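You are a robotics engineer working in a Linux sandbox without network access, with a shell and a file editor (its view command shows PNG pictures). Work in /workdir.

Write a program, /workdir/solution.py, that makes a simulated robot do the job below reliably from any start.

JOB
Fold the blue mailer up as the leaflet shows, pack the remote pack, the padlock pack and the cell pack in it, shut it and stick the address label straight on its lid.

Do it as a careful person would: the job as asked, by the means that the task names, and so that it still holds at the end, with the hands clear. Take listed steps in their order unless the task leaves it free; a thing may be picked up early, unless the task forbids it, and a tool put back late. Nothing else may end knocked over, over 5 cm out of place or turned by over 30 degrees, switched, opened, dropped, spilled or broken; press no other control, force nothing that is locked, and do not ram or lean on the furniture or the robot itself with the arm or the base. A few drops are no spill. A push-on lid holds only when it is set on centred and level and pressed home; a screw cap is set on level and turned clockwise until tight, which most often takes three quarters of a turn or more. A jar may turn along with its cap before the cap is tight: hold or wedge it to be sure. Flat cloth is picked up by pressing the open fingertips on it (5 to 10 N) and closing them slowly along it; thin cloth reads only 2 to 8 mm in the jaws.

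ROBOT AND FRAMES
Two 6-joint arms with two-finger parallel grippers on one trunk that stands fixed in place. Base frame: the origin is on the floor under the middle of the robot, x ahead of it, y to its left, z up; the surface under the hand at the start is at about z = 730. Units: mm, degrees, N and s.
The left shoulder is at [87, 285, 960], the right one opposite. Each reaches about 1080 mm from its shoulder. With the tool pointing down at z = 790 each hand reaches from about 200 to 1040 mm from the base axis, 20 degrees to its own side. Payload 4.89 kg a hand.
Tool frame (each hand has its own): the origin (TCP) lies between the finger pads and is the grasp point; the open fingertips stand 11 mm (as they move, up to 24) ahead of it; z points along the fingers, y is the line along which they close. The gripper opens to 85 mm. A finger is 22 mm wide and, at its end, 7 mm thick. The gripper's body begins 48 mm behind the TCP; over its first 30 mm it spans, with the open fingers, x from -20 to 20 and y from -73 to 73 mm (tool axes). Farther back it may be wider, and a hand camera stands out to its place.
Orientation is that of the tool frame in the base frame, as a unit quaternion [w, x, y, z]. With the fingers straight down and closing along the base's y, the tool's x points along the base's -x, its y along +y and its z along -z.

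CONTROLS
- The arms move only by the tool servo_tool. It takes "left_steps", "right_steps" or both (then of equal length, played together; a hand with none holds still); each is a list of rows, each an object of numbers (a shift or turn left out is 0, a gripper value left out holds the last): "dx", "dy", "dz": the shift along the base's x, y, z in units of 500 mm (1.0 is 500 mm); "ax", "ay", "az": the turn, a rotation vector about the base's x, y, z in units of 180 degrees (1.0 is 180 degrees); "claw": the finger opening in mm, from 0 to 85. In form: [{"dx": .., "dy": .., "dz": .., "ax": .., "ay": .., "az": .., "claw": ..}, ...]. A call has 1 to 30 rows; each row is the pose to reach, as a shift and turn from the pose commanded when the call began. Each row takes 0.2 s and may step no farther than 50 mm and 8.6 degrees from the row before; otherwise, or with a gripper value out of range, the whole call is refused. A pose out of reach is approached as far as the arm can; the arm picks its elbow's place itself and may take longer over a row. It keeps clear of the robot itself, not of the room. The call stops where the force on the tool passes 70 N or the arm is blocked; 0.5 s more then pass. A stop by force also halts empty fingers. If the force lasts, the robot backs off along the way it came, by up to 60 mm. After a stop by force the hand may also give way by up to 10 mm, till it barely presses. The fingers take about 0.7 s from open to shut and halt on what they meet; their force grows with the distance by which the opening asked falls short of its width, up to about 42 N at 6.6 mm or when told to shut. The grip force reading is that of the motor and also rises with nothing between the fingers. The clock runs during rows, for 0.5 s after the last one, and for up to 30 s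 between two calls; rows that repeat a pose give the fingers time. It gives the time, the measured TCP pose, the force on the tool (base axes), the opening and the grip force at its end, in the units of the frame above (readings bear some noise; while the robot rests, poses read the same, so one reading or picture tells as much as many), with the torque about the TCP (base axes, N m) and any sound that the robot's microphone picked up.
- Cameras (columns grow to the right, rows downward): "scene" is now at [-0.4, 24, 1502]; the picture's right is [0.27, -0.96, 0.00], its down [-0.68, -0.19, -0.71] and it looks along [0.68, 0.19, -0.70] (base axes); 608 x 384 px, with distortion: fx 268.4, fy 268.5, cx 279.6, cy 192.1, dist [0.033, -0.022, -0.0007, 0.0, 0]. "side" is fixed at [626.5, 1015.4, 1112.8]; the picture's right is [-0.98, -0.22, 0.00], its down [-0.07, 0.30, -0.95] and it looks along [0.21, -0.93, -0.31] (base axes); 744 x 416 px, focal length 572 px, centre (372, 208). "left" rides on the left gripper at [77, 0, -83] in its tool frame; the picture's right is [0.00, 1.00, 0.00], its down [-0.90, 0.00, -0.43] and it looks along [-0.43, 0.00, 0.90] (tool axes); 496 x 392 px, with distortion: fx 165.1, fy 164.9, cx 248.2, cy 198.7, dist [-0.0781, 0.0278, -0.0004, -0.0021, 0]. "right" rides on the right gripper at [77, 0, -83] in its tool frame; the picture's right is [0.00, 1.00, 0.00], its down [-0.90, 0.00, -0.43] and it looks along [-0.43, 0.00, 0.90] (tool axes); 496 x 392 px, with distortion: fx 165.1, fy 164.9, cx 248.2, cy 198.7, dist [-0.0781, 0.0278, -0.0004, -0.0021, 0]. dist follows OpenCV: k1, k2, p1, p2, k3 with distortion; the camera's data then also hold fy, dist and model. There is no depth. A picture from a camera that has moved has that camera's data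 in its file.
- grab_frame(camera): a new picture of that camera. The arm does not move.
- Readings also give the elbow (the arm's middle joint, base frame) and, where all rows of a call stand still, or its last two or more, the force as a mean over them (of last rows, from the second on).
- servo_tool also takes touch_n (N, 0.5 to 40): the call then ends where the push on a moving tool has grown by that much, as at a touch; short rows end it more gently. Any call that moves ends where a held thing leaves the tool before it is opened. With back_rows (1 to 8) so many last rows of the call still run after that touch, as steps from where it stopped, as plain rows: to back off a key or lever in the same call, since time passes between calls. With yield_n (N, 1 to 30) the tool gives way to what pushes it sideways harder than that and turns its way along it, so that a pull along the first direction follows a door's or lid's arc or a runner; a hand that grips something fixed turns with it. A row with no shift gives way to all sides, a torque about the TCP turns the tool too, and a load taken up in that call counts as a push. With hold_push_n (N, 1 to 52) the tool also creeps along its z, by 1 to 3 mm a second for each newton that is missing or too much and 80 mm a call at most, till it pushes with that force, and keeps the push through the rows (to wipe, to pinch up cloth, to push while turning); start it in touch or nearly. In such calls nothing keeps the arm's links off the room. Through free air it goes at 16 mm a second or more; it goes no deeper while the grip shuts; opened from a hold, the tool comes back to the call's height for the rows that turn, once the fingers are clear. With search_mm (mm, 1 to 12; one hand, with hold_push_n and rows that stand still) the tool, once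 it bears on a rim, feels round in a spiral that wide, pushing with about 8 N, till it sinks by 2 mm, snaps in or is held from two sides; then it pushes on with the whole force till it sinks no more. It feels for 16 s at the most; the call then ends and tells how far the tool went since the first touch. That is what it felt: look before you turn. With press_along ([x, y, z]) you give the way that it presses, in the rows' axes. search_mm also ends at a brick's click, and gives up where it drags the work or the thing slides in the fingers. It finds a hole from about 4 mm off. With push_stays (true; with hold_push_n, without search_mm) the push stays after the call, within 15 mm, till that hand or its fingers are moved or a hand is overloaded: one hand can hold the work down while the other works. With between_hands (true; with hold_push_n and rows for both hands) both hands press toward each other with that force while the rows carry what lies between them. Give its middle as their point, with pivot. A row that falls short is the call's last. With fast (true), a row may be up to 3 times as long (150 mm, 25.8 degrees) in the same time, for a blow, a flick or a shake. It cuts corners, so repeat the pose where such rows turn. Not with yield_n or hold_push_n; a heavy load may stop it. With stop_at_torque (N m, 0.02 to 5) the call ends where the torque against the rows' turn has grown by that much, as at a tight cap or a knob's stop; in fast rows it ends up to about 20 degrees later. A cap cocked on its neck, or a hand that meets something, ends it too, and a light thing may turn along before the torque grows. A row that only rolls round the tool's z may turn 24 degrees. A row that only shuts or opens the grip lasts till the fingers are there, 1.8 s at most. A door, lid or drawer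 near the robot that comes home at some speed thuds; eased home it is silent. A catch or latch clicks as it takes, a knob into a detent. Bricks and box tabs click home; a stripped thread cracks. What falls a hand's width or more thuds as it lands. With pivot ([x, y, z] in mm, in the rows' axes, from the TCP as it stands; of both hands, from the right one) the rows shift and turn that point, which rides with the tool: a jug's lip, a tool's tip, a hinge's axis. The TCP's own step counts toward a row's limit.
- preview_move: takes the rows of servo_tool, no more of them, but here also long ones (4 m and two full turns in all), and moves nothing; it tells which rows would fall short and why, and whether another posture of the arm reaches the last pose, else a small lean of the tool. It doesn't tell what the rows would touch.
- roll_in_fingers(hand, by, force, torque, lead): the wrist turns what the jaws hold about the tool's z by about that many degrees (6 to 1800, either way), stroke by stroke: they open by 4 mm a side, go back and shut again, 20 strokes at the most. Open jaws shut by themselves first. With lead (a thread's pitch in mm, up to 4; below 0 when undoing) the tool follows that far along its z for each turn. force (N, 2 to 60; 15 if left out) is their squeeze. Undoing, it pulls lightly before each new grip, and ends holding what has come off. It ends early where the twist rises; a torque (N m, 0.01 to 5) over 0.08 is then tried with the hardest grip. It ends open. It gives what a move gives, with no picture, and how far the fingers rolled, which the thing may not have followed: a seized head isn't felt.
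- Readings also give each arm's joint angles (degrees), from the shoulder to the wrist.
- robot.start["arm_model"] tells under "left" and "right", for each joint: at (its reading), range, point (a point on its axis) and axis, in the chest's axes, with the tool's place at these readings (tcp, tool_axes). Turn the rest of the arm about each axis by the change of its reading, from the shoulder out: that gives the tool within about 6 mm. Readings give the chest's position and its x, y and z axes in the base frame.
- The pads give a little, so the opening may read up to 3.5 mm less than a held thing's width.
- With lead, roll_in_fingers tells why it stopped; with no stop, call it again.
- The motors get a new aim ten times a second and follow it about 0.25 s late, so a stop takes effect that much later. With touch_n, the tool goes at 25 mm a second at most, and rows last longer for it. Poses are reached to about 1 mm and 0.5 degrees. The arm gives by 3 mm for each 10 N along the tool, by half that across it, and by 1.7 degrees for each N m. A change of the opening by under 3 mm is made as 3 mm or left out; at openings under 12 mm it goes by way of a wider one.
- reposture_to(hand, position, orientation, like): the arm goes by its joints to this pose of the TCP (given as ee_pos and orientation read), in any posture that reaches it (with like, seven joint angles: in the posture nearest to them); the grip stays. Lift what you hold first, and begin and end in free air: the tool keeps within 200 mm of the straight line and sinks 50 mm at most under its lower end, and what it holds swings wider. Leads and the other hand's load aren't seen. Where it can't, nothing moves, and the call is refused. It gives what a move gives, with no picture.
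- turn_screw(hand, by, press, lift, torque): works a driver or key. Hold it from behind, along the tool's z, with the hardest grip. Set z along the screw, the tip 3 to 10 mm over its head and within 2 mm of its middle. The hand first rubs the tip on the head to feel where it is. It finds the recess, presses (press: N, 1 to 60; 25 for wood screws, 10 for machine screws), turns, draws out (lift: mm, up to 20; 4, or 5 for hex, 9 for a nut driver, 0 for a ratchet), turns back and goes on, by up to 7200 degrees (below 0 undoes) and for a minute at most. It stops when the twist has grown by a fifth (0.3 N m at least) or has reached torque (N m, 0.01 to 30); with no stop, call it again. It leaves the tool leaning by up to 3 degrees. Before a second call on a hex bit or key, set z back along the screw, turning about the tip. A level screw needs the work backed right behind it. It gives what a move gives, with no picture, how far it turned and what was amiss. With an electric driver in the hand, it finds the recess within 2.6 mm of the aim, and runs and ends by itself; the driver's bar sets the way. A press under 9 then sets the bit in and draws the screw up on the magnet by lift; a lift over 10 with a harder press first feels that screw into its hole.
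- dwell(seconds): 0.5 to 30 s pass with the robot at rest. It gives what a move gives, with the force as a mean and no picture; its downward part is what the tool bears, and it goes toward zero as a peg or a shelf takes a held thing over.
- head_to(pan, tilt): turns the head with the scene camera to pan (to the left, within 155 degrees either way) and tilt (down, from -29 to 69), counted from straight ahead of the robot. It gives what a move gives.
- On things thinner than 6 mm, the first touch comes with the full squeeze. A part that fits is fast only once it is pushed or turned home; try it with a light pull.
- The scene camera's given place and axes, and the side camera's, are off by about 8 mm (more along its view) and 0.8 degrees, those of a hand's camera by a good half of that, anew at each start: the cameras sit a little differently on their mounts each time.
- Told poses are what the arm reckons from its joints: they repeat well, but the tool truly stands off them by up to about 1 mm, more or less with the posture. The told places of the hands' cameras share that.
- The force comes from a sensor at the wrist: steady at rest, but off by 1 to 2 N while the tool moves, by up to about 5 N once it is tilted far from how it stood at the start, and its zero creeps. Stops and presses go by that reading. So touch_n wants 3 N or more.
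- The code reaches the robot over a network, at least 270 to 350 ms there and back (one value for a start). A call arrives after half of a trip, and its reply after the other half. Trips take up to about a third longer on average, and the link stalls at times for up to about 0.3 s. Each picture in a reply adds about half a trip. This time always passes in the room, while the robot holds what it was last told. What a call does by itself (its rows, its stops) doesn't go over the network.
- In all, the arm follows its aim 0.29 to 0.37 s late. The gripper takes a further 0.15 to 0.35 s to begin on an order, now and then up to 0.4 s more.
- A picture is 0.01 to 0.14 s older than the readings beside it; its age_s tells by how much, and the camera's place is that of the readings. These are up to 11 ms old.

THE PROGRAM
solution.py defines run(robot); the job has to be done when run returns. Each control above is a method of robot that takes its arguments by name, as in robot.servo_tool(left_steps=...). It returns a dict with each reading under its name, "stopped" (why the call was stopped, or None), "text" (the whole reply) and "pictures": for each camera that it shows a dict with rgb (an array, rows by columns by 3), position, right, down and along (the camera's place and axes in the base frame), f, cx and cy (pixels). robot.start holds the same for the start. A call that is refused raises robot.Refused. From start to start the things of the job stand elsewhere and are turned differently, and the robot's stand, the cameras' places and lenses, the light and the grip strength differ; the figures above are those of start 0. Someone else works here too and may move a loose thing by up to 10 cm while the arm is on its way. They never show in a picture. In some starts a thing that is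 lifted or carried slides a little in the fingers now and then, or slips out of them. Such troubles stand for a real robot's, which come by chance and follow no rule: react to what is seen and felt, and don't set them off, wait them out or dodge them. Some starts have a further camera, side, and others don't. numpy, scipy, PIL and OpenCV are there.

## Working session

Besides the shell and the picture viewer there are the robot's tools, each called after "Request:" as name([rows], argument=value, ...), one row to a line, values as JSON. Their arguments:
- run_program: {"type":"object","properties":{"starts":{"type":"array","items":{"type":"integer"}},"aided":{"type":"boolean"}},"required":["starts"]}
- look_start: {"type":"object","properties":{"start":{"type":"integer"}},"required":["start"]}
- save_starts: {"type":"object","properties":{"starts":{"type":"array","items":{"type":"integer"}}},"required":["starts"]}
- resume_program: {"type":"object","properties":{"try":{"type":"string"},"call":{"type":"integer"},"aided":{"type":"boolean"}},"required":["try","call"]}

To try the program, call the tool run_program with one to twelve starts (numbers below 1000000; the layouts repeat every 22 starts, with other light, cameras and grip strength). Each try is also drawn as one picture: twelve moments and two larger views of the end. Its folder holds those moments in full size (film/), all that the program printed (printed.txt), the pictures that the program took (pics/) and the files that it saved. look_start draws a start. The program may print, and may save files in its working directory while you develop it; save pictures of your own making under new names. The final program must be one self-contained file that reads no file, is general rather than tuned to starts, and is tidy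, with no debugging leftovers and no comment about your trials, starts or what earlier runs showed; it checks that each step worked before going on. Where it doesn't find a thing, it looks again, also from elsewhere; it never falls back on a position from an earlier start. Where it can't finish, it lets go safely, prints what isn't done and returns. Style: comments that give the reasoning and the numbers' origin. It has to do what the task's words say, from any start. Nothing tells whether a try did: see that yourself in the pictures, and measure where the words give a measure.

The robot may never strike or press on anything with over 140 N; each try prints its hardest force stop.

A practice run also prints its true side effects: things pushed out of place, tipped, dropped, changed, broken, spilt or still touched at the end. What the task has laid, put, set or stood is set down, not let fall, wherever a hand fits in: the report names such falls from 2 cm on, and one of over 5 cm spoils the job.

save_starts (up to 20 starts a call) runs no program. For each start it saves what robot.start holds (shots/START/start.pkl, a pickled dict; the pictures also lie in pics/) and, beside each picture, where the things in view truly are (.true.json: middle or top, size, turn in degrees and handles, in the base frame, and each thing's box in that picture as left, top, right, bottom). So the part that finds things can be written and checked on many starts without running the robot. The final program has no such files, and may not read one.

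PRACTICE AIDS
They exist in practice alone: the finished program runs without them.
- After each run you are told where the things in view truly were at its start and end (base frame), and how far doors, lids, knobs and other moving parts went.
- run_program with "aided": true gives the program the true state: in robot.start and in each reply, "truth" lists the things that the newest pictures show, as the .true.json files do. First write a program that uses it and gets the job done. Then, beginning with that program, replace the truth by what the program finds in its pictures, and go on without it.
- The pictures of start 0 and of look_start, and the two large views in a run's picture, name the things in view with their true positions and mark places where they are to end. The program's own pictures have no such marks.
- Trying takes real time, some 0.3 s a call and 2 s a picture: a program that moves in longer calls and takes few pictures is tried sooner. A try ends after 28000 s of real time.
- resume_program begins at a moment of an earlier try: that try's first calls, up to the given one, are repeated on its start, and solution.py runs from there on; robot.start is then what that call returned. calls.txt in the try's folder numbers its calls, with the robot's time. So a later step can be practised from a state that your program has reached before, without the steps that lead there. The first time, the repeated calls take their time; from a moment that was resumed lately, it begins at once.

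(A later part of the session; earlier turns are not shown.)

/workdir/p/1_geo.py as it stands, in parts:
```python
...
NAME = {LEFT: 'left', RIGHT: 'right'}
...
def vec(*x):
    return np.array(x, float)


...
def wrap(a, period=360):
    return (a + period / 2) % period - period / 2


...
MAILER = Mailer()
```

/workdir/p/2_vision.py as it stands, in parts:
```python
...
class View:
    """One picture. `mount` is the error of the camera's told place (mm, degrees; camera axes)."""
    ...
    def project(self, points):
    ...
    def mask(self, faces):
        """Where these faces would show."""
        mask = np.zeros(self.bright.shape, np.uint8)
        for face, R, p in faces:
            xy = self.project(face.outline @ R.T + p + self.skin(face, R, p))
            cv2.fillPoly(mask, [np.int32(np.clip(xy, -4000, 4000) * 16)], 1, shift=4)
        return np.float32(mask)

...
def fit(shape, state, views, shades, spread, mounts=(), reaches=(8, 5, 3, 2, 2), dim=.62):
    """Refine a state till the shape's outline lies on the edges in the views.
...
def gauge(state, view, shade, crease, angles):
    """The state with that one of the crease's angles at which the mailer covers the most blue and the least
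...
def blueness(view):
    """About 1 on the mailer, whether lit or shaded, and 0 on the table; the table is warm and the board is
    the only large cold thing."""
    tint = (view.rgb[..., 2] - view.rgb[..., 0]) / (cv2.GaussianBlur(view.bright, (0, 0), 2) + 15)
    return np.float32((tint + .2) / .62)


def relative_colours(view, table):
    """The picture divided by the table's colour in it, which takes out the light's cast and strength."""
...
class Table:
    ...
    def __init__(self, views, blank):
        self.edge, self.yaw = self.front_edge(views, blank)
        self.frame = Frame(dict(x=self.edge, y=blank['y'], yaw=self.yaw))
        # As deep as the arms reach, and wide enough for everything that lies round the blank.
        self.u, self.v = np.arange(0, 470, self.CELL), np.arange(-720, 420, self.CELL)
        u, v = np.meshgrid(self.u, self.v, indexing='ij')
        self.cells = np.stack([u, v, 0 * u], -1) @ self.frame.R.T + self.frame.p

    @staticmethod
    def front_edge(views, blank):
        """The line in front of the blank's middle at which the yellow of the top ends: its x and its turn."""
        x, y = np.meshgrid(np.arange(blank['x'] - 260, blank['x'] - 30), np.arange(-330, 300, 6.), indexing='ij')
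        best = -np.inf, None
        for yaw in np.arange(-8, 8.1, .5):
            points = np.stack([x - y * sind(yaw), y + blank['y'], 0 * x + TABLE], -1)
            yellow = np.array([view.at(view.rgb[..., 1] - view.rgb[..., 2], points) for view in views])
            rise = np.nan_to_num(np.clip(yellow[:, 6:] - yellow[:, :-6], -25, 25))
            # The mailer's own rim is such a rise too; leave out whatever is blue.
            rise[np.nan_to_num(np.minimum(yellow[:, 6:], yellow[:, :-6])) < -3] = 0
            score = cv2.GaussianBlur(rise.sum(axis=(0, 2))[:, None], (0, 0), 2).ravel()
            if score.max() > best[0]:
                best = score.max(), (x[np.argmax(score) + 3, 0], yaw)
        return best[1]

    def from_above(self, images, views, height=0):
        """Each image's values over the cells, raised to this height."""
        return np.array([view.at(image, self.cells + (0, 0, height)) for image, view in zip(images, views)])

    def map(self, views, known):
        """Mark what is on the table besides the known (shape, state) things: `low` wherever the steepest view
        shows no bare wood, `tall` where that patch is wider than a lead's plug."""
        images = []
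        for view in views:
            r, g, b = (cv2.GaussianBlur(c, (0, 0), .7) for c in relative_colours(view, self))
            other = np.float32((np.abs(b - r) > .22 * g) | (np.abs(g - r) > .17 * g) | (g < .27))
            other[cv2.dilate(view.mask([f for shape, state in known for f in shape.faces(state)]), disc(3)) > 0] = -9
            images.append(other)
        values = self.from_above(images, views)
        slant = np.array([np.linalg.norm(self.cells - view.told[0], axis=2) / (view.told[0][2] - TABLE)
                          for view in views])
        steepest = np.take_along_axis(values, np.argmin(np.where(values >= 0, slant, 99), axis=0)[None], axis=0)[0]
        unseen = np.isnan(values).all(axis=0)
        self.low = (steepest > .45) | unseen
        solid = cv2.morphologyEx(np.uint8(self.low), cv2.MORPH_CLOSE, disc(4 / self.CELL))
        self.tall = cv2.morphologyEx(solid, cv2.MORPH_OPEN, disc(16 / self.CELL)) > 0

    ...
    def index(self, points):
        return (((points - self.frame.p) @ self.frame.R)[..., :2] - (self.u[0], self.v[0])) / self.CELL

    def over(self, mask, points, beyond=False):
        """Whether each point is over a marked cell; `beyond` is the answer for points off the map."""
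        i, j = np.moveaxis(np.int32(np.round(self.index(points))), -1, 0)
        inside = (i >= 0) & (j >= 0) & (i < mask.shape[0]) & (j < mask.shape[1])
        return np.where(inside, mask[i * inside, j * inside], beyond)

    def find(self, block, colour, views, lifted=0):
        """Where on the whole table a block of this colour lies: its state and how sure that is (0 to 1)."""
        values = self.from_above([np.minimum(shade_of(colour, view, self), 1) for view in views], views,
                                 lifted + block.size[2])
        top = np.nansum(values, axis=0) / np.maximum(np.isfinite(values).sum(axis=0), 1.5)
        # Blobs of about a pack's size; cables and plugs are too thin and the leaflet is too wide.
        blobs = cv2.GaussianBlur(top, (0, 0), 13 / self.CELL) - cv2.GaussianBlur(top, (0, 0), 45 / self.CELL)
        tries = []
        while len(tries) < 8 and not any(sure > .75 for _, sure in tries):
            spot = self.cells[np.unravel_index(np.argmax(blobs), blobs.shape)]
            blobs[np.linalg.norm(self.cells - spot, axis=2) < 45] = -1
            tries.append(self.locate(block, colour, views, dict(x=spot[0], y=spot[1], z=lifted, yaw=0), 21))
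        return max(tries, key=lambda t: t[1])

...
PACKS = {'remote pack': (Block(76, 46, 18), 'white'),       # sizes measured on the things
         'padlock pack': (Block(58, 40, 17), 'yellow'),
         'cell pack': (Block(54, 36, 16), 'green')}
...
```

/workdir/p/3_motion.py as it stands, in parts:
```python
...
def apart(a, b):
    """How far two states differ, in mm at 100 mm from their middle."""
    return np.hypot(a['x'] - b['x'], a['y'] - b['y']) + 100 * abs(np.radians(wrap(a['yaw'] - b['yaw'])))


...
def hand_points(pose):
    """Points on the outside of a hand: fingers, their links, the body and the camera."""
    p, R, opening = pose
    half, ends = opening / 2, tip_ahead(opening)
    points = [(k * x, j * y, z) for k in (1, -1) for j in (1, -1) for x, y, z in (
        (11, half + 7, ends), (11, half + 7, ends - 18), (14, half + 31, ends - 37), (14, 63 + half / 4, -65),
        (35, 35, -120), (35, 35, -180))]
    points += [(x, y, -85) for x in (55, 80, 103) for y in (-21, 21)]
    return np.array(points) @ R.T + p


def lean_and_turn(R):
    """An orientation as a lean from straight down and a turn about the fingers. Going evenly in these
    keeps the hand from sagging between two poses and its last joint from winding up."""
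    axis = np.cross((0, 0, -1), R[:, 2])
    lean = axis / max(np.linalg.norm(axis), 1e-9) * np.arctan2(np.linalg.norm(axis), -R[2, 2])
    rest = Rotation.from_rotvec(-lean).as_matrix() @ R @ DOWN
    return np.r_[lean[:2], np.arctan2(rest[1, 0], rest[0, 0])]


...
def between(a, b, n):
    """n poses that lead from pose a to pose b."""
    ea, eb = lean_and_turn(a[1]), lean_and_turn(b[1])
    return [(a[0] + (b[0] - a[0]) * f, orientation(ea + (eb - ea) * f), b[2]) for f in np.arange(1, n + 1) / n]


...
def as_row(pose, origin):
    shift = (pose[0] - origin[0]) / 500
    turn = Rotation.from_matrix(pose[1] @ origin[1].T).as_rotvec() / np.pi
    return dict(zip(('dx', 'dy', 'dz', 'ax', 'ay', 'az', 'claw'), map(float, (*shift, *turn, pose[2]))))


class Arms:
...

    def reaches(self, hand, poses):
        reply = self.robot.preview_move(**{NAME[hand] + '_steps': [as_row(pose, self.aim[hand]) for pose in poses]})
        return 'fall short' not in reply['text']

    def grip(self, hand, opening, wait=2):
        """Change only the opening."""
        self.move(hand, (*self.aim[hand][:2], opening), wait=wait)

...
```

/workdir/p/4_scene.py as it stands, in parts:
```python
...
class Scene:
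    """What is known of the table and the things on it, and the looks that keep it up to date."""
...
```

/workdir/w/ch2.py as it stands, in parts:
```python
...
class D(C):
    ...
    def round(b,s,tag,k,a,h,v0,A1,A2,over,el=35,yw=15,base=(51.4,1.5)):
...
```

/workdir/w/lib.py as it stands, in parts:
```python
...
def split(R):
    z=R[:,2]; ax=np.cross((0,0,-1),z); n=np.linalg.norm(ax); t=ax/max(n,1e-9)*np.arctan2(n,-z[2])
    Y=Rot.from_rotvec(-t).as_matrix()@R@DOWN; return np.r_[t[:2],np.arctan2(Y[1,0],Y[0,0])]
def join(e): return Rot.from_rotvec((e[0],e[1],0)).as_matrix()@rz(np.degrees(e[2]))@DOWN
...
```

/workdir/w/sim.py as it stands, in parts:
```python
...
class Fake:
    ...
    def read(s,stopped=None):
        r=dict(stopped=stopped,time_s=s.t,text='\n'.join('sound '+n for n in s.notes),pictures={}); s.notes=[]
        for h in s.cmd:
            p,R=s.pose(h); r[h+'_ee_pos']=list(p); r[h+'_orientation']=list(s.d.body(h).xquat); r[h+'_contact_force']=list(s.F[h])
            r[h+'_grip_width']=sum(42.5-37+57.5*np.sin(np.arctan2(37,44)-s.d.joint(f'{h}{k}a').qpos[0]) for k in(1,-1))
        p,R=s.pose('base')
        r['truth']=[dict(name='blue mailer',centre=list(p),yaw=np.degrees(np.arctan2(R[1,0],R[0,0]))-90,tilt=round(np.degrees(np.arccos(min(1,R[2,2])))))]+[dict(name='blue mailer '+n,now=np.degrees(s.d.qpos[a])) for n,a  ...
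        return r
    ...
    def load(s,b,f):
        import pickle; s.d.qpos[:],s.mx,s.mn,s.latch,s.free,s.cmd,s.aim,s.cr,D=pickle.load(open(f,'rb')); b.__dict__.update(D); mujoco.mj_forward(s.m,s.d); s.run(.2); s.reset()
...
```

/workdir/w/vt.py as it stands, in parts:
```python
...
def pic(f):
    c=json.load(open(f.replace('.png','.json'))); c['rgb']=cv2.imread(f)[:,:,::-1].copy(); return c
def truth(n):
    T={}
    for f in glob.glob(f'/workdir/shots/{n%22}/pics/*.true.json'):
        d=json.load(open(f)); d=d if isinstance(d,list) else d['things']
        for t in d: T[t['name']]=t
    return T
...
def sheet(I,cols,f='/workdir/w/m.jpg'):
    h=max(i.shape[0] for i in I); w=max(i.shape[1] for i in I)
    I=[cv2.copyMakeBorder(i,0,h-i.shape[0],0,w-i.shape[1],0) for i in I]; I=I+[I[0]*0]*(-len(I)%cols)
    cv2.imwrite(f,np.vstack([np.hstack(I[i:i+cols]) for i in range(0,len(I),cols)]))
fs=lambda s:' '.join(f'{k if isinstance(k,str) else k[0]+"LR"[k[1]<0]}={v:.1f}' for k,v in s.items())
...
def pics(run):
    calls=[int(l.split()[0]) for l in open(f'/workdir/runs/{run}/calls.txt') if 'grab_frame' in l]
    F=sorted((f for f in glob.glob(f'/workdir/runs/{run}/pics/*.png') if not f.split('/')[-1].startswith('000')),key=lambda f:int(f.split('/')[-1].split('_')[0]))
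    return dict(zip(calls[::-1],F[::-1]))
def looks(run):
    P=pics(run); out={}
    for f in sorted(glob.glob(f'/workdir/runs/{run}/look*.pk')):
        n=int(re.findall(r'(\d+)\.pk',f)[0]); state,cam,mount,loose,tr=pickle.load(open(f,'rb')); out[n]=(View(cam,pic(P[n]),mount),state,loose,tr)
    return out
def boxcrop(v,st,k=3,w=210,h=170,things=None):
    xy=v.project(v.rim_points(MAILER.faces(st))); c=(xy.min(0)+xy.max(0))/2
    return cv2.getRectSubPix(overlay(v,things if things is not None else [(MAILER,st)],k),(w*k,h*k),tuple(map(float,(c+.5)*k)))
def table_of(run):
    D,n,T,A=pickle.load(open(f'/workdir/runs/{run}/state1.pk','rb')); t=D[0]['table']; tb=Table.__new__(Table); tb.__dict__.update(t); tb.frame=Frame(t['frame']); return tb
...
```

```bash
cd /workdir; cat w/v6.py w/tp.py; python - <<'E'
exec(open('/workdir/w/vt.py').read())
for n in range(22):
    T=truth(n); m=T['blue mailer']; o=f"{n:2d} M({m['centre'][0]:.0f},{m['centre'][1]:.0f},{wrap(m['yaw']+90):.0f})"
    for k in PACKS:
        t=T.get(k); o+=f" {k[:3]}({t['centre'][0]:.0f},{t['centre'][1]:.0f},{wrap(t['yaw']+90,180):.0f})" if t else ' ?'
    t=T.get('address label'); o+=f" lab({t['centre'][0]:.0f},{t['centre'][1]:.0f},{wrap(t['yaw']+90,180):.0f})" if t else ''
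    print(o)
E
```

```text
exec(open('/workdir/w/vt.py').read())
I=[]
for r in sys.argv[1:]:
    D,n,T,A=pickle.load(open(f'/workdir/runs/{r}/state1.pk','rb')); t=D[0]['table']; tb=Table.__new__(Table); tb.__dict__.update(t); tb.frame=Frame(t['frame'])
    im=np.zeros(tb.low.shape+(3,),np.uint8); im[tb.low]=(90,90,90); im[tb.tall]=(200,200,200); im[tb.under(MAILER,D[0]['box'])]=(255,100,0)
    for k,s in D[0]['packs'].items(): im[tb.under(PACKS[k][0],s)]=(0,200,255)
    im=cv2.resize(im,None,fx=2,fy=2,interpolation=cv2.INTER_NEAREST)
    for k,x in truth(int(r.split('start')[1])).items():
        if any(w in k.lower() for w in('display','program','feeder','dispenser','leaflet','sheet','card')) and 'size' in x and 'centre' in x:
            if len(I)==0: print(k,x['centre'],x['size'],x.get('yaw'))
            a,b,c=x['size']; P=np.array(rectangle(-a/2,a/2,-b/2,b/2)); P=np.c_[P,np.zeros(4)]@rz(x.get('yaw',0)).T+(*x['centre'][:2],TABLE)
            cv2.polylines(im,[np.int32(tb.index(P)[:,::-1]*2)],True,(0,0,255),1)
    I.append(im[::-1,::-1].copy())
sheet(I,1)
# offline test of the parking plans on all layouts, with maps made from the truth and a kinematic fake
import sys,os,time; sys.path.insert(0,'/workdir/w'); os.chdir('/tmp')
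from sim import ik
exec(open('/workdir/w/vt.py').read())
class FA:
    n=0
    def reaches(s,h,poses):
        s.n+=1; return all(ik(NAME[h],p,R)[0]>5 for p,R,_ in poses)
I=[]
for n in range(22):
    T=truth(n); m=T['blue mailer']; s=dict(x=m['centre'][0],y=m['centre'][1],yaw=wrap(m['yaw']+90))
    leads=[t['centre'] for k,t in T.items() if 'lead' in k]; ly=max([c[1] for c in leads]+[-170]); edge=650 if leads and leads[0][0]>750 or n in(9,12,15,20) else 600
    Table.front_edge=staticmethod(lambda v,b:(edge,0)); sc=Scene(FA()); sc.box=s; sc.table=tb=Table([],s); X,Y=tb.cells[...,0],tb.cells[...,1]
    tb.tall=(X>edge+296)&(Y<ly+56); tb.low=tb.tall|(X>edge+72)&(Y<ly+30)&(X<edge+270)
    L=T['address label']; u,v,_=np.moveaxis(Frame(dict(x=L['centre'][0],y=L['centre'][1],yaw=L['yaw']+90)).local(tb.cells),-1,0); tb.tall|=(u>-5)&(u<150)&(abs(v)<68)
    for nm in PACKS: t=T[nm]; sc.packs[nm]=dict(x=t['centre'][0],y=t['centre'][1],yaw=wrap(t['yaw']+90,180))
    pk=Packing(sc); pk.travel=lambda *h:0; old=dict(sc.packs); o=f'{n}'; t0=time.time()
    def park(nm):
        global o
        g,lift,place=pk.plan_parking(nm); sc.packs[nm]=place; o+=f" |{nm[:3]} {NAME[g.hand][0]} {g.turn}/{g.tilt}/{g.skew} h{lift} {place['x']-edge:.0f},{place['y']:.0f}"
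    pk.park=park
    try: pk.make_room()
    except Trouble as e: o+=' '+str(e)
    print(o,'y0',round(sc.home['y']),sc.arms.n,f'{time.time()-t0:.1f}s',flush=True)
    im=np.full(tb.low.shape+(3,),255,np.uint8); im[tb.low]=(180,180,255); im[pk.taken]=(230,190,150); im[tb.tall]=0
    for k in PACKS: im[tb.under(PACKS[k][0],old[k])]=(150,220,150)
    for k in PACKS: im[tb.under(PACKS[k][0],sc.packs[k])]=(0,130,0)
    I.append(cv2.resize(cv2.copyMakeBorder(im[::-1,::-1],2,2,2,2,0),None,fx=.6,fy=.6,interpolation=cv2.INTER_AREA))
sheet(I,5)
 0 M(742,211,28) rem(671,32,-23) pad(775,-34,-5) cel(976,58,32) lab(851,463,28)
 1 M(754,283,-14) rem(760,-53,1) pad(923,15,59) cel(1010,44,11) lab(970,467,14)
 2 M(773,171,-1) rem(723,-89,6) pad(910,-1,-45) cel(658,10,0) lab(926,446,18)
 3 M(752,160,-13) rem(691,-87,-9) pad(924,-86,3) cel(839,-70,-5) lab(914,462,-8)
 4 M(753,316,5) rem(691,101,87) pad(770,15,42) cel(1008,184,50) lab(940,577,-23)
 5 M(705,253,9) rem(650,16,73) pad(793,-25,-19) cel(881,30,-65) lab(896,514,-12)
 6 M(719,258,18) rem(674,-10,-8) pad(832,-5,-73) cel(907,72,-75) lab(929,530,-32)
 7 M(721,291,-2) rem(668,-15,-74) pad(784,-17,-38) cel(911,76,-80) lab(931,506,-20)
 8 M(745,193,12) rem(668,-13,-79) pad(923,-51,-37) cel(787,-80,-64) lab(851,433,-4)
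 9 M(778,244,8) rem(716,-25,75) pad(904,3,-89) cel(974,-17,-15) lab(873,482,1)
10 M(697,234,-17) rem(682,-34,-42) pad(900,20,77) cel(1001,-31,32) lab(835,485,3)
11 M(698,237,13) rem(667,-30,-64) pad(791,-17,-67) cel(919,64,-31) lab(901,533,-15)
12 M(761,234,16) rem(730,-49,2) pad(848,-30,-64) cel(994,86,-38) lab(922,485,24)
13 M(765,232,9) rem(977,-37,46) pad(867,-7,-6) cel(695,-70,-68) lab(854,461,6)
14 M(731,232,10) rem(713,-38,46) pad(932,-4,-69) cel(912,75,-88) lab(846,529,-6)
15 M(774,244,6) rem(752,-38,9) pad(1009,105,-54) cel(924,28,-68) lab(871,520,5)
16 M(787,301,22) rem(729,35,59) pad(820,8,-17) cel(986,87,63) lab(938,551,11)
17 M(799,290,-12) rem(695,24,44) pad(886,45,55) cel(1047,106,61) lab(915,544,-2)
18 M(720,237,15) rem(879,20,-31) pad(779,-25,14) cel(967,62,-89) lab(878,468,14)
19 M(736,186,3) rem(688,-94,0) pad(653,20,10) cel(940,-58,22) lab(858,438,16)
20 M(759,250,3) rem(705,-30,-4) pad(909,-1,-82) cel(1025,16,-42) lab(908,458,21)
21 M(820,278,-4) rem(927,103,23) pad(1030,75,-11) cel(707,92,43) lab(987,522,-11)
```

```bash
cd /workdir; sed -n '/after call 363/,$p' runs/033_start3/log.txt | w/fl | head -12; grep -B7 -m1 "EXC" runs/033_start19/log.txt | w/fl; python - <<'E'
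exec(open('/workdir/w/vt.py').read())
for n in (3,19):
    for k,t in truth(n).items():
        if 'centre' in t and t['centre'][0]>860 and -260<t['centre'][1]<60 and 'mailer' not in k: print(n,k,t['centre'],t.get('size'),t.get('yaw'))
E
python w/v6.py 033_start3 033_start19 > /dev/null
```

```text
== 1 clear the work place after call 363 t=213
#369 travel6 L(-202,282,260)w85
#370 travel6 R(226,-211,75)w72
  see#371 pad 0.00 err(-17.7,22.6,-79.9)
  see#371 pad 0.40 err(16.0,-90.7,-3.0)
#373 travel6 R(194,-209,130)w85
  see#374 pad 0.69 err(0.1,-1.8,-0.7)
  see#374 pad 0.69 err(0.1,-1.8,-0.7)
#375 travel6 R(226,-211,75)w72
#376 pick3 R(226,-211,75)w72
#377 pick4 R(223,-203,40)w72 STOP:in row 10 : touch 
EXC Trouble('the fingers came down on something beside the padlock pack') @ pick:1463 < park:1492 < make_room:1509
#260 view_from1 L(15,190,215)w85
  look#261 0.52 err(-0.4,-0.9,0.4)
#263 travel6 R(241,-278,75)w50 M(0,1,1,0,0)
  see#264 cel 0.91 err(-0.5,0.5,0.0)
  see#264 cel 0.91 err(-0.5,0.5,0.0)
#265 pick3 R(241,-278,75)w50
#266 pick4 R(248,-275,43)w50 STOP:in row 10 : touch 
EXC Trouble('the fingers came down on something beside the cell pack') @ pick:1463 < stow:1537 < <lambda>:1649
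3 padlock pack [924.0, -86.0, 738.0] [40.0, 58.0, 17.0] 93.0
19 cell pack [940.0, -58.0, 738.0] [36.0, 54.0, 16.0] 112.0
```

View /workdir/w/m.jpg

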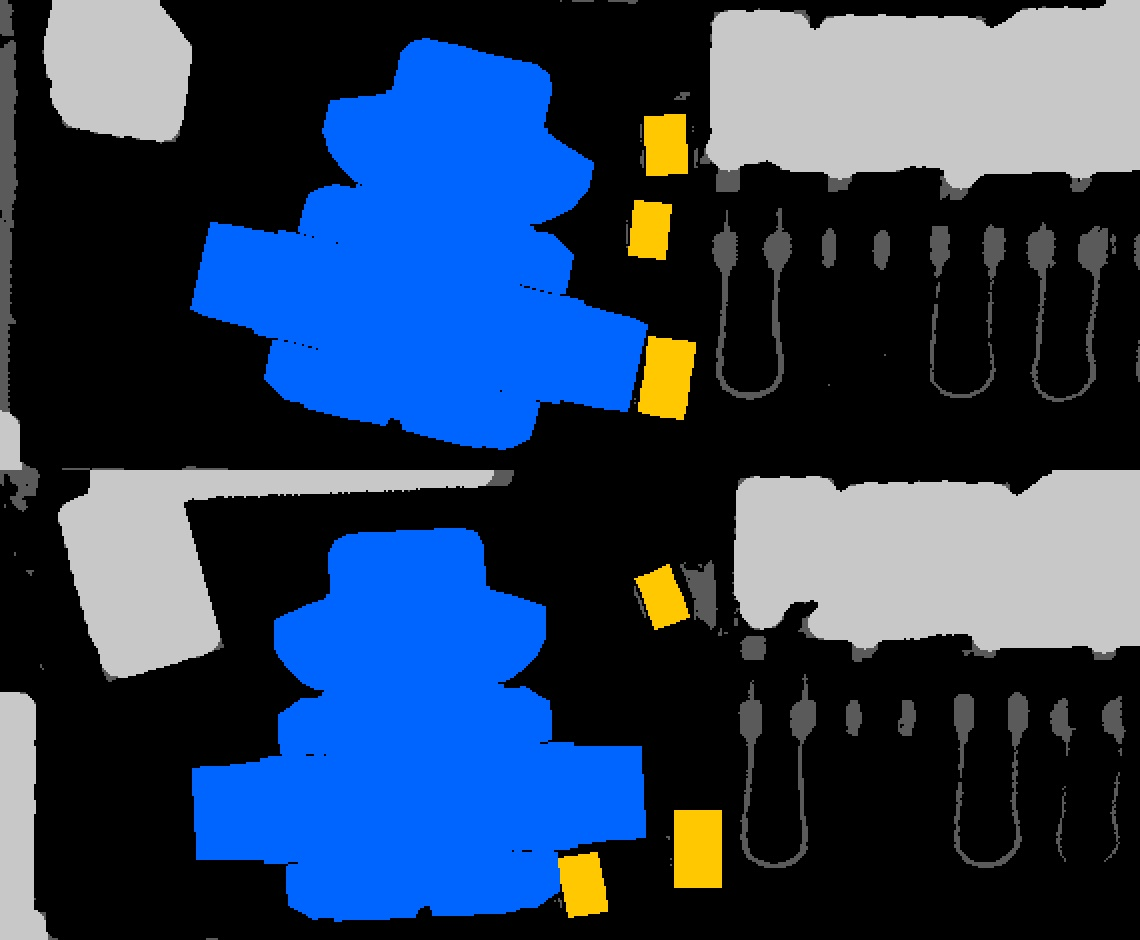

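```bash
cd /workdir; cat w/v5.py; python w/v5.py 033_start19:264 033_start3:371 033_start3:374 033_start19:f-1; grep -c "came down" runs/033_start19/log.txt runs/033_start3/log.txt; grep -h "pick4" runs/033_start19/log.txt runs/033_start3/log.txt | cut -c1-250 | tail -6
```

```text
exec(open('/workdir/w/vt.py').read())
I=[]
for a in sys.argv[1:]:
    r,n=a.split(':'); 
    f=pics(r)[int(n)] if n.isdigit() else sorted(glob.glob(f'/workdir/runs/{r}/film/*'))[int(n[1:])]
    im=cv2.imread(f); im=cv2.resize(im,None,fx=480/im.shape[0],fy=480/im.shape[0],interpolation=cv2.INTER_CUBIC); cv2.putText(im,a,(5,20),0,.6,(0,255,0),2); I.append(im)
sheet(I,2 if len(I)<=4 else 3)
runs/033_start19/log.txt:3
runs/033_start3/log.txt:2
#279 pick4 R(248,-273,43)w50 STOP:in row 10 : the force on the tool changed by as much as was asked
#292 pick4 R(246,-274,44)w50 STOP:in row 10 : the force on the tool changed by as much as was asked
#30 pick4 R(-4,-255,6)w60
#45 pick4 R(137,-205,6)w50
#377 pick4 R(223,-203,40)w72 STOP:in row 10 : the force on the tool changed by as much as was asked
#397 pick4 R(225,-207,49)w72 STOP:in row 8 : the force on the tool changed by as much as was asked
```

View /workdir/w/m.jpg

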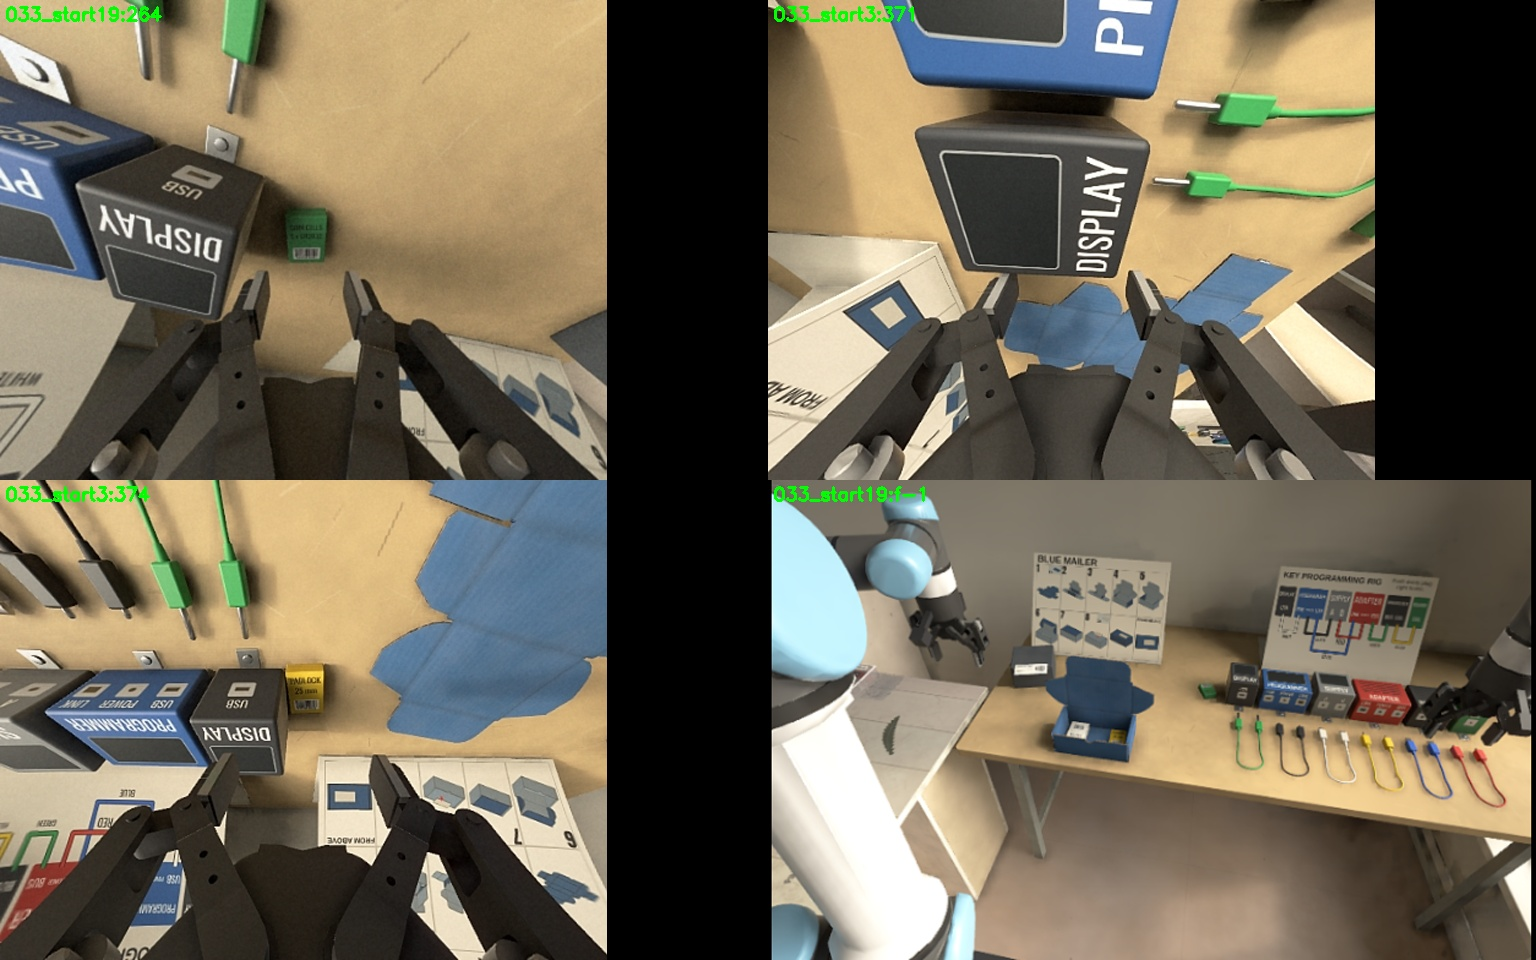

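```bash
cd /workdir; python - <<'E'
exec(open('/workdir/w/vt.py').read())
S={}
for n in range(22):
    for k,t in truth(n).items():
        if 'mailer' not in k and 'pack' not in k: S.setdefault(k,[]).append((n,t))
for k,v in S.items():
    n,t=v[0]; print(k,len(v),n,{a:b for a,b in t.items() if a in('centre','size','yaw','top')})
# triangulate DISPLAY top corners from two pictures of start 3
P=pics('033_start3'); D,n,T,A=pickle.load(open('runs/033_start3/state1.pk','rb')); M=D[-1]
v1=View('right',pic(P[371]),M['right']); v2=View('right',pic(P[374]),M['right'])
from scipy.optimize import least_squares
k=392/480
for a,b in (((916-768,129),(288,690-480)),((1150-768,141),(190,693-480)),((963-768,272),(282,770-480)),((1115-768,277),(282,690-480))):
    pass
for a,b in (((1115-768,277),(281,697-480)),((963-768,272),(283,772-480)),((1150-768,141),(191,697-480))):
    r=least_squares(lambda p:np.r_[v1.project(p)-k*vec(*a),v2.project(p)-k*vec(*b)],vec(920,-150,800)); print(r.x,r.fun)
E
```

```text
address label 22 0 {'centre': [851.0, 463.0, 806.0], 'size': [89.0, 44.0, 0.0], 'yaw': -62.0}
green lead 21 0 {'centre': [727.0, -120.0, 734.0]}
black lead 17 0 {'centre': [727.0, -225.0, 734.0]}
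white lead 5 0 {'centre': [726.0, -330.0, 734.0]}
green plug 7 0 {'centre': [828.0, -94.0, 737.0], 'size': [17.0, 15.0, 72.0], 'yaw': -90.0}
black plug 3 0 {'centre': [818.0, -199.0, 737.0], 'size': [17.0, 15.0, 52.0], 'yaw': -90.0}
label feeder 2 9 {'centre': [934.0, 484.0, 767.0], 'size': [120.0, 118.0, 75.0], 'yaw': -89.0}
[ 892.97 -103.17  799.13] [ 3.45 -4.04  4.38  4.94]
[ 988.97 -111.15  811.71] [ 0.63 -0.9   0.87  2.06]
[ 892.73 -183.71  793.49] [ 1.37 -1.2   3.31  1.4 ]
```

```bash
cd /workdir; cat > w/v9.py <<'E'
exec(open('/workdir/w/vt.py').read())
I=[]
for r in sys.argv[1:]:
    P=pics(r); D,n,T,A=pickle.load(open(f'runs/{r}/state1.pk','rb')); M=D[-1]; tb=table_of(r)
    v=View('right',pic(P[[k for k in sorted(P) if k<=n][-2]]),M['right'])
    rr,g,b=(cv2.GaussianBlur(c,(0,0),.7) for c in relative_colours(v,tb))
    sl=(slice(40,240),slice(100,340))
    a=[np.uint8(v.rgb[...,::-1])]+[cv2.applyColorMap(np.uint8(np.clip(x,0,1)*255),cv2.COLORMAP_JET) for x in (g,(b-rr)/g+.5)]
    I+=[cv2.resize(x[sl],None,fx=1.6,fy=1.6) for x in a]
sheet(I,3)
E
python w/v9.py 033_start3 033_start19 033_start8
```

```text
(no output)
```

View /workdir/w/m.jpg

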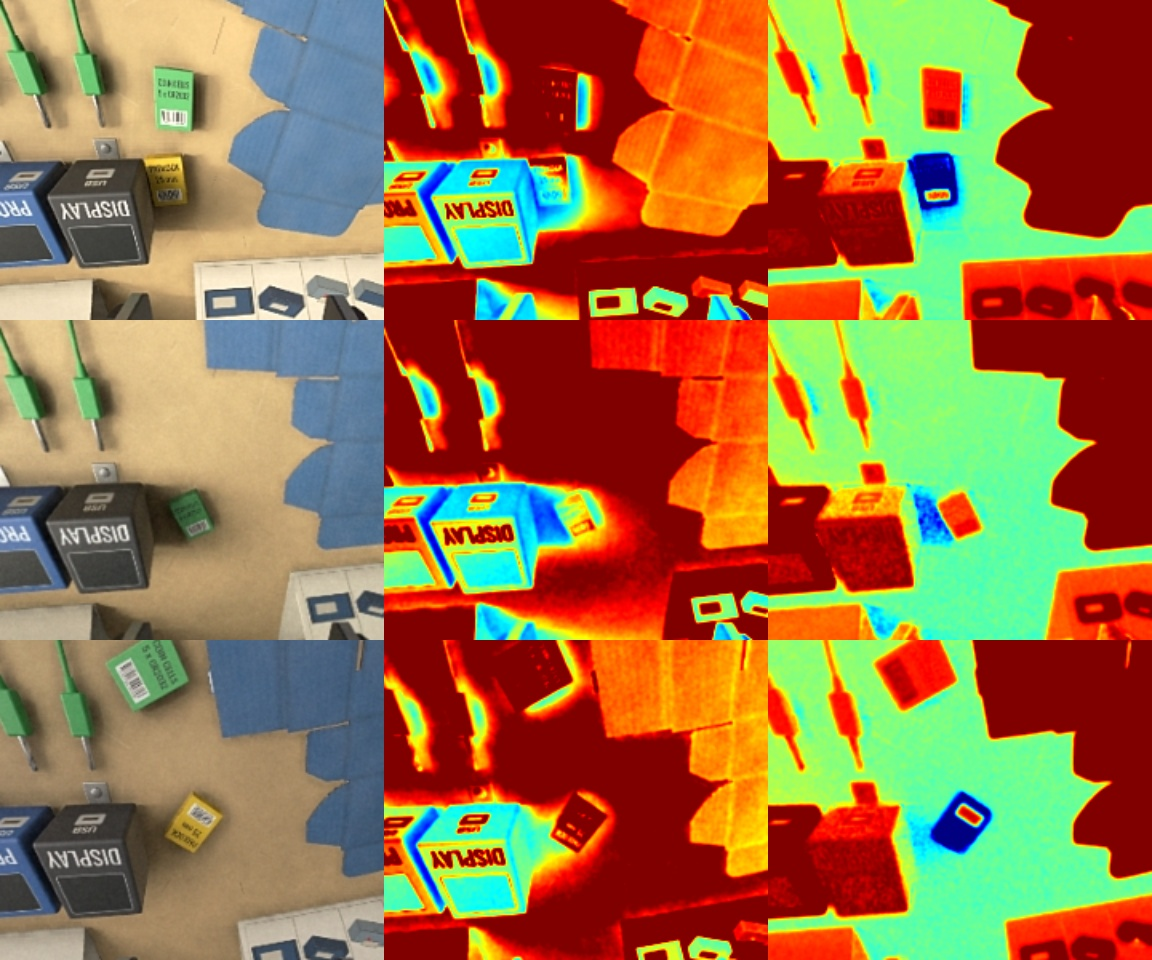

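```bash
cd /workdir
python - <<'E'
s=open('p/2_vision.py').read()
s=s.replace("| (g < .27))","| (g < .45))")
s=s.replace('''        shows no bare wood, `tall` where that patch is wider than a lead's plug."""''','''        shows no bare wood, `tall` where that patch is wider than a lead's plug. A grey case lit by the table
        has the wood's hue at a third of its brightness, so deep shadow has to count as a thing too."""''')
a=s.index("    def over(self, mask"); b=s.index("    def find(self, block")
s=s[:a]+'''    def distance(self, mask, points):
        """How far each point is, seen from above, from the nearest marked cell."""
        field = cv2.distanceTransform(np.uint8(~mask), cv2.DIST_L2, 3) * self.CELL
        i, j = np.moveaxis(np.int32(np.clip(np.round(self.index(points)), 0, vec(*mask.shape) - 1)), -1, 0)
        return field[i, j]

'''+s[b:]
open('p/2_vision.py','w').write(s)

s=open('p/3_motion.py').read()
a=s.index("    points = [(k * x, j * y, z)"); b=s.index("def lean_and_turn")
s=s[:a]+'''    edge = ((11, half + 7, ends), (11, half + 7, ends - 18), (14, half + 31, ends - 37), (14, 63 + half / 4, -65),
            (30, 30, -80), (35, 35, -180))
    edge = np.vstack([np.linspace(a, b, 4) for a, b in zip(edge, edge[1:])])
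    camera = list(product((55, 80, 103), (-21, 0, 21), (-75, -100)))
    return np.vstack([edge * (k, j, 1) for k, j in product((1, -1), (1, 0, -1))] + [camera]) @ R.T + p


'''+s[b:]
a=s.index("    def reaches(self"); b=s.index("    def grip(self")
s=s[:a]+'''    def reaches(self, hand, poses):
        """Whether the hand could go through these poses, turning to the first the way that `move` would."""
        rows = [as_row(pose, self.aim[hand]) for pose in between(self.aim[hand], poses[0], 3) + poses[1:]]
        return 'fall short' not in self.robot.preview_move(**{NAME[hand] + '_steps': rows})['text']

'''+s[b:]
open('p/3_motion.py','w').write(s)

s=open('p/4_scene.py').read()
a=s.index("    @staticmethod\n    def measure")
s=s[:a]+'''    @staticmethod
    def measure(known, view, shade, loose):
        """The known state with the place and the loose creases as this view shows them, and how well that fits."""
        # The raised lid is a long lever: held rigid, two degrees in its creases would pull the place 5 mm off.
        spread = {**dict(x=10, y=10, yaw=5), **{k: 2 for k in ('back', 'lid') if k in known}, **dict.fromkeys(loose, 6)}
        state = known
        for reaches in ((8, 5, 3), (4, 3, 2, 2)):
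            for crease in loose:
                angles = state[crease] + np.arange(-136, 137, 4)
                angles = angles[(angles > (-40 if crease == 'lid' else -5)) & (angles < 96)]
                state = gauge(state, view, shade, crease, angles)
            state, share = fit(MAILER, state, [view], [shade], spread, reaches=reaches)
        return {**known, **{k: state[k] for k in ('x', 'y', 'yaw', *loose)}}, share
'''
open('p/4_scene.py','w').write(s)
E
cat > w/v8.py <<'E'
exec(open('/workdir/w/vt.py').read())
from multiprocessing import Pool
def one(r):
    out=[r]
    for n,(v,st,loose,tr) in sorted(looks(r).items()):
        if not tr or 'back' not in st: continue
        if 0<abs(st.get('lid',0))<12: st['lid']=0
        if st.get('lid',0)<-10: st['lid']=-22
        if st['back']<95 and tuple(loose)==('back','lid'): loose=('back',)
        if apart(st,tr)>25: st.update({k:tr[k]+2 for k in('x','y','yaw')})
        g,sh=Scene.measure(st,v,blueness(v),loose)
        e=np.array([g['x']-tr['x'],g['y']-tr['y'],g['yaw']-tr['yaw']])
        d=[(k,g[k],tr.get(k,-99)) for k in loose if abs(g[k]-tr.get(k,-99))>6]
        ALL=np.abs(e).max()>1.8 or sh<.5 or d
        out.append(f"{n}:{sh:.2f}"+(" (%.1f,%.1f,%.1f)"%tuple(e)+''.join(f" {k if isinstance(k,str) else k[0]}={a:.0f}/{b:.0f}" for k,a,b in d) if ALL else ''))
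    return ' | '.join(out)
with Pool(4) as p: print('\n'.join(p.map(one,sys.argv[1:])))
E
nproc; time python w/v8.py 032_start0 033_start1 033_start5 033_start14 033_start19
```

```text
2
032_start0 | 132:0.83 | 145:0.90 | 151:0.94 | 156:0.67 | 164:0.72 | 171:0.69 (0.5,0.5,-0.3) outer=41/84 | 202:0.67 | 208:0.69 | 216:0.70 | 238:0.68 | 242:0.72 | 252:0.66 (-1.0,-0.8,-0.8) lid=5/-1 | 268:0.69 (-1.7,-0.0,-0.5) lid=6/-1 | 278:0.69 (-1.9,-0.6,-0.5) lid=5/-1 | 294:0.68 (-1.1,-0.3,-1.3) lid=6/-1 | 304:0.67 (-0.9,-0.5,-1.1) lid=5/-1 | 314:0.66 | 325:0.58 (-1.6,-1.3,-0.8) lid=-10/-20 tuck=61/75 | 332:0.58 (-0.6,-2.0,-0.8) lid=-8/-22 | 343:0.48 (1.4,0.8,-1.4) lid=-9/-23 | 347:0.56 (-0.6,-1.5,-0.6) lid=-10/-23 | 357:0.56 (-2.0,-1.3,-1.3) | 368:0.46 (3.4,1.3,-2.2) | 400:0.47 (-1.9,1.5,1.9)
033_start1 | 1472:0.79 | 1485:0.83 | 1491:0.91 | 1493:0.88 | 1498:0.63 | 1506:0.72 | 1513:0.73 (-0.1,-0.5,-0.5) outer=41/84 | 1547:0.86 | 1549:0.73 | 1554:0.69 | 1562:0.77 | 1564:0.73 | 1566:0.73 (2.1,-1.2,0.4) | 1568:0.77 (2.4,-0.9,0.5) | 1600:0.61 (12.8,-0.5,0.6) | 1618:0.69 (6.9,-1.0,-0.9)
033_start5 | 2080:0.84 | 2093:0.78 | 2099:0.89 | 2101:0.88 | 2106:0.59 | 2114:0.73 | 2121:0.66 (0.1,-0.5,-0.3) outer=40/83 | 2157:0.78 | 2159:0.64 | 2164:0.56 | 2172:0.63 | 2199:0.67 | 2201:0.65 (7.4,-1.5,0.9) | 2211:0.68 (0.5,-2.4,0.1) | 2227:0.65 (-0.1,-1.9,-0.2) | 2237:0.64 (0.0,-2.3,-0.1) | 2253:0.67 | 2268:0.69 | 2278:0.70 | 2288:0.78 | 2299:0.48 (0.9,-3.2,0.0) | 2301:0.55 (0.9,-3.3,0.8) | 2308:0.52 (0.7,-2.4,1.1) wing=94/85 | 2312:0.58 (0.4,-2.3,0.5) | 2322:0.56 (-0.6,-0.4,-0.3) wing=49/84 | 2330:0.62 (0.8,-0.4,-1.2) wing=47/84 | 2332:0.62 | 2342:0.56 (0.4,0.0,0.0) wing=50/86 | 2350:0.60 (1.5,-0.2,-1.0) tuck=67/75 wing=48/86 | 2352:0.57 (0.2,-2.2,-0.6) | 2362:0.54 (-0.6,-0.6,-0.3) wing=49/89
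033_start14 | 1678:0.81 (-0.7,-1.8,0.6) | 1691:0.80 (-1.0,-1.9,0.2) | 1697:0.88 | 1699:0.88 | 1704:0.61 | 1712:0.68 | 1719:0.67 (0.1,-1.2,-0.0) outer=41/84 | 1755:0.87 | 1757:0.63 | 1762:0.51 (7.3,0.8,1.9) | 1770:0.67 | 1798:0.70 | 1800:0.72 | 1810:0.62 | 1826:0.72 | 1831:0.64 | 1841:0.62 | 1857:0.70 | 1867:0.58 (0.0,-2.1,-0.1) | 1877:0.76 | 1889:0.58 (0.5,-1.2,0.9) tuck=66/76 | 1896:0.57 (0.6,-1.6,0.2) wing=51/84 | 1904:0.52 (-0.5,-0.4,0.7) tuck=68/76 wing=49/84 | 1913:0.62 (-0.1,-1.7,-0.2) wing=51/86 | 1921:0.63 (0.4,-0.7,-0.3) tuck=68/76 | 1923:0.66 | 1933:0.57 (0.2,-0.6,0.5) wing=50/82
033_start19 | 82:0.80 (-2.3,-0.5,0.3) | 95:0.79 | 101:0.93 | 103:0.89 | 108:0.62 | 116:0.71 | 123:0.69 | 158:0.76 | 160:0.55 | 165:0.57 | 173:0.57 | 175:0.64 | 177:0.66 | 203:0.61 | 205:0.61 (4.4,-1.4,0.2) | 215:0.55 (0.2,-2.1,0.4) | 231:0.54 | 245:0.53 | 261:0.56 | 274:0.56 | 287:0.56
real	0m9.531s
user	0m17.514s
sys	0m0.835s
```

```bash
cd /workdir; cat > w/v4.py <<'E'
exec(open('/workdir/w/vt.py').read())
I=[]; C={}
for a in sys.argv[1:]:
    r,n=a.split(':'); n=int(n); L=C.setdefault(r,None) or looks(r); C[r]=L
    v,st,loose,tr=L[n]
    if 0<abs(st.get('lid',0))<12: st['lid']=0
    t={**st,**{k:x for k,x in tr.items() if k in loose or k in 'x y yaw lid back'.split()}}
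    g,sh=Scene.measure(st,v,blueness(v),loose); print(a,fs({k:st[k] for k in('x','y','yaw')}),'|',fs({k:tr[k] for k in('x','y','yaw','lid','back')}))
    im=boxcrop(v,t,3,200,150); cv2.putText(im,a+' true',(5,20),0,.7,(0,255,0),2); I.append(im)
    rgb=v.rgb; v.rgb=np.repeat(np.clip(blueness(v),0,1)[...,None]*255,3,2); I.append(boxcrop(v,t,3,200,150,[(MAILER,g)])); v.rgb=rgb
sheet(I,2 if len(I)<5 else 4)
E
python w/v4.py 033_start5:2201 033_start14:1762 033_start5:2299 032_start0:368
```

```text
033_start5:2201 x=700.5 y=212.2 yaw=-0.3 | x=688.0 y=214.0 yaw=-1.0 lid=-1.4 back=89.2
033_start14:1762 x=690.0 y=215.0 yaw=0.0 | x=680.0 y=215.0 yaw=0.0 lid=0.2 back=90.3
033_start5:2299 x=688.0 y=212.6 yaw=-0.8 | x=688.0 y=213.0 yaw=-1.0 lid=-19.5 back=90.7
032_start0:368 x=684.0 y=219.0 yaw=0.0 | x=684.0 y=219.0 yaw=0.0 lid=91.4 back=91.2
```

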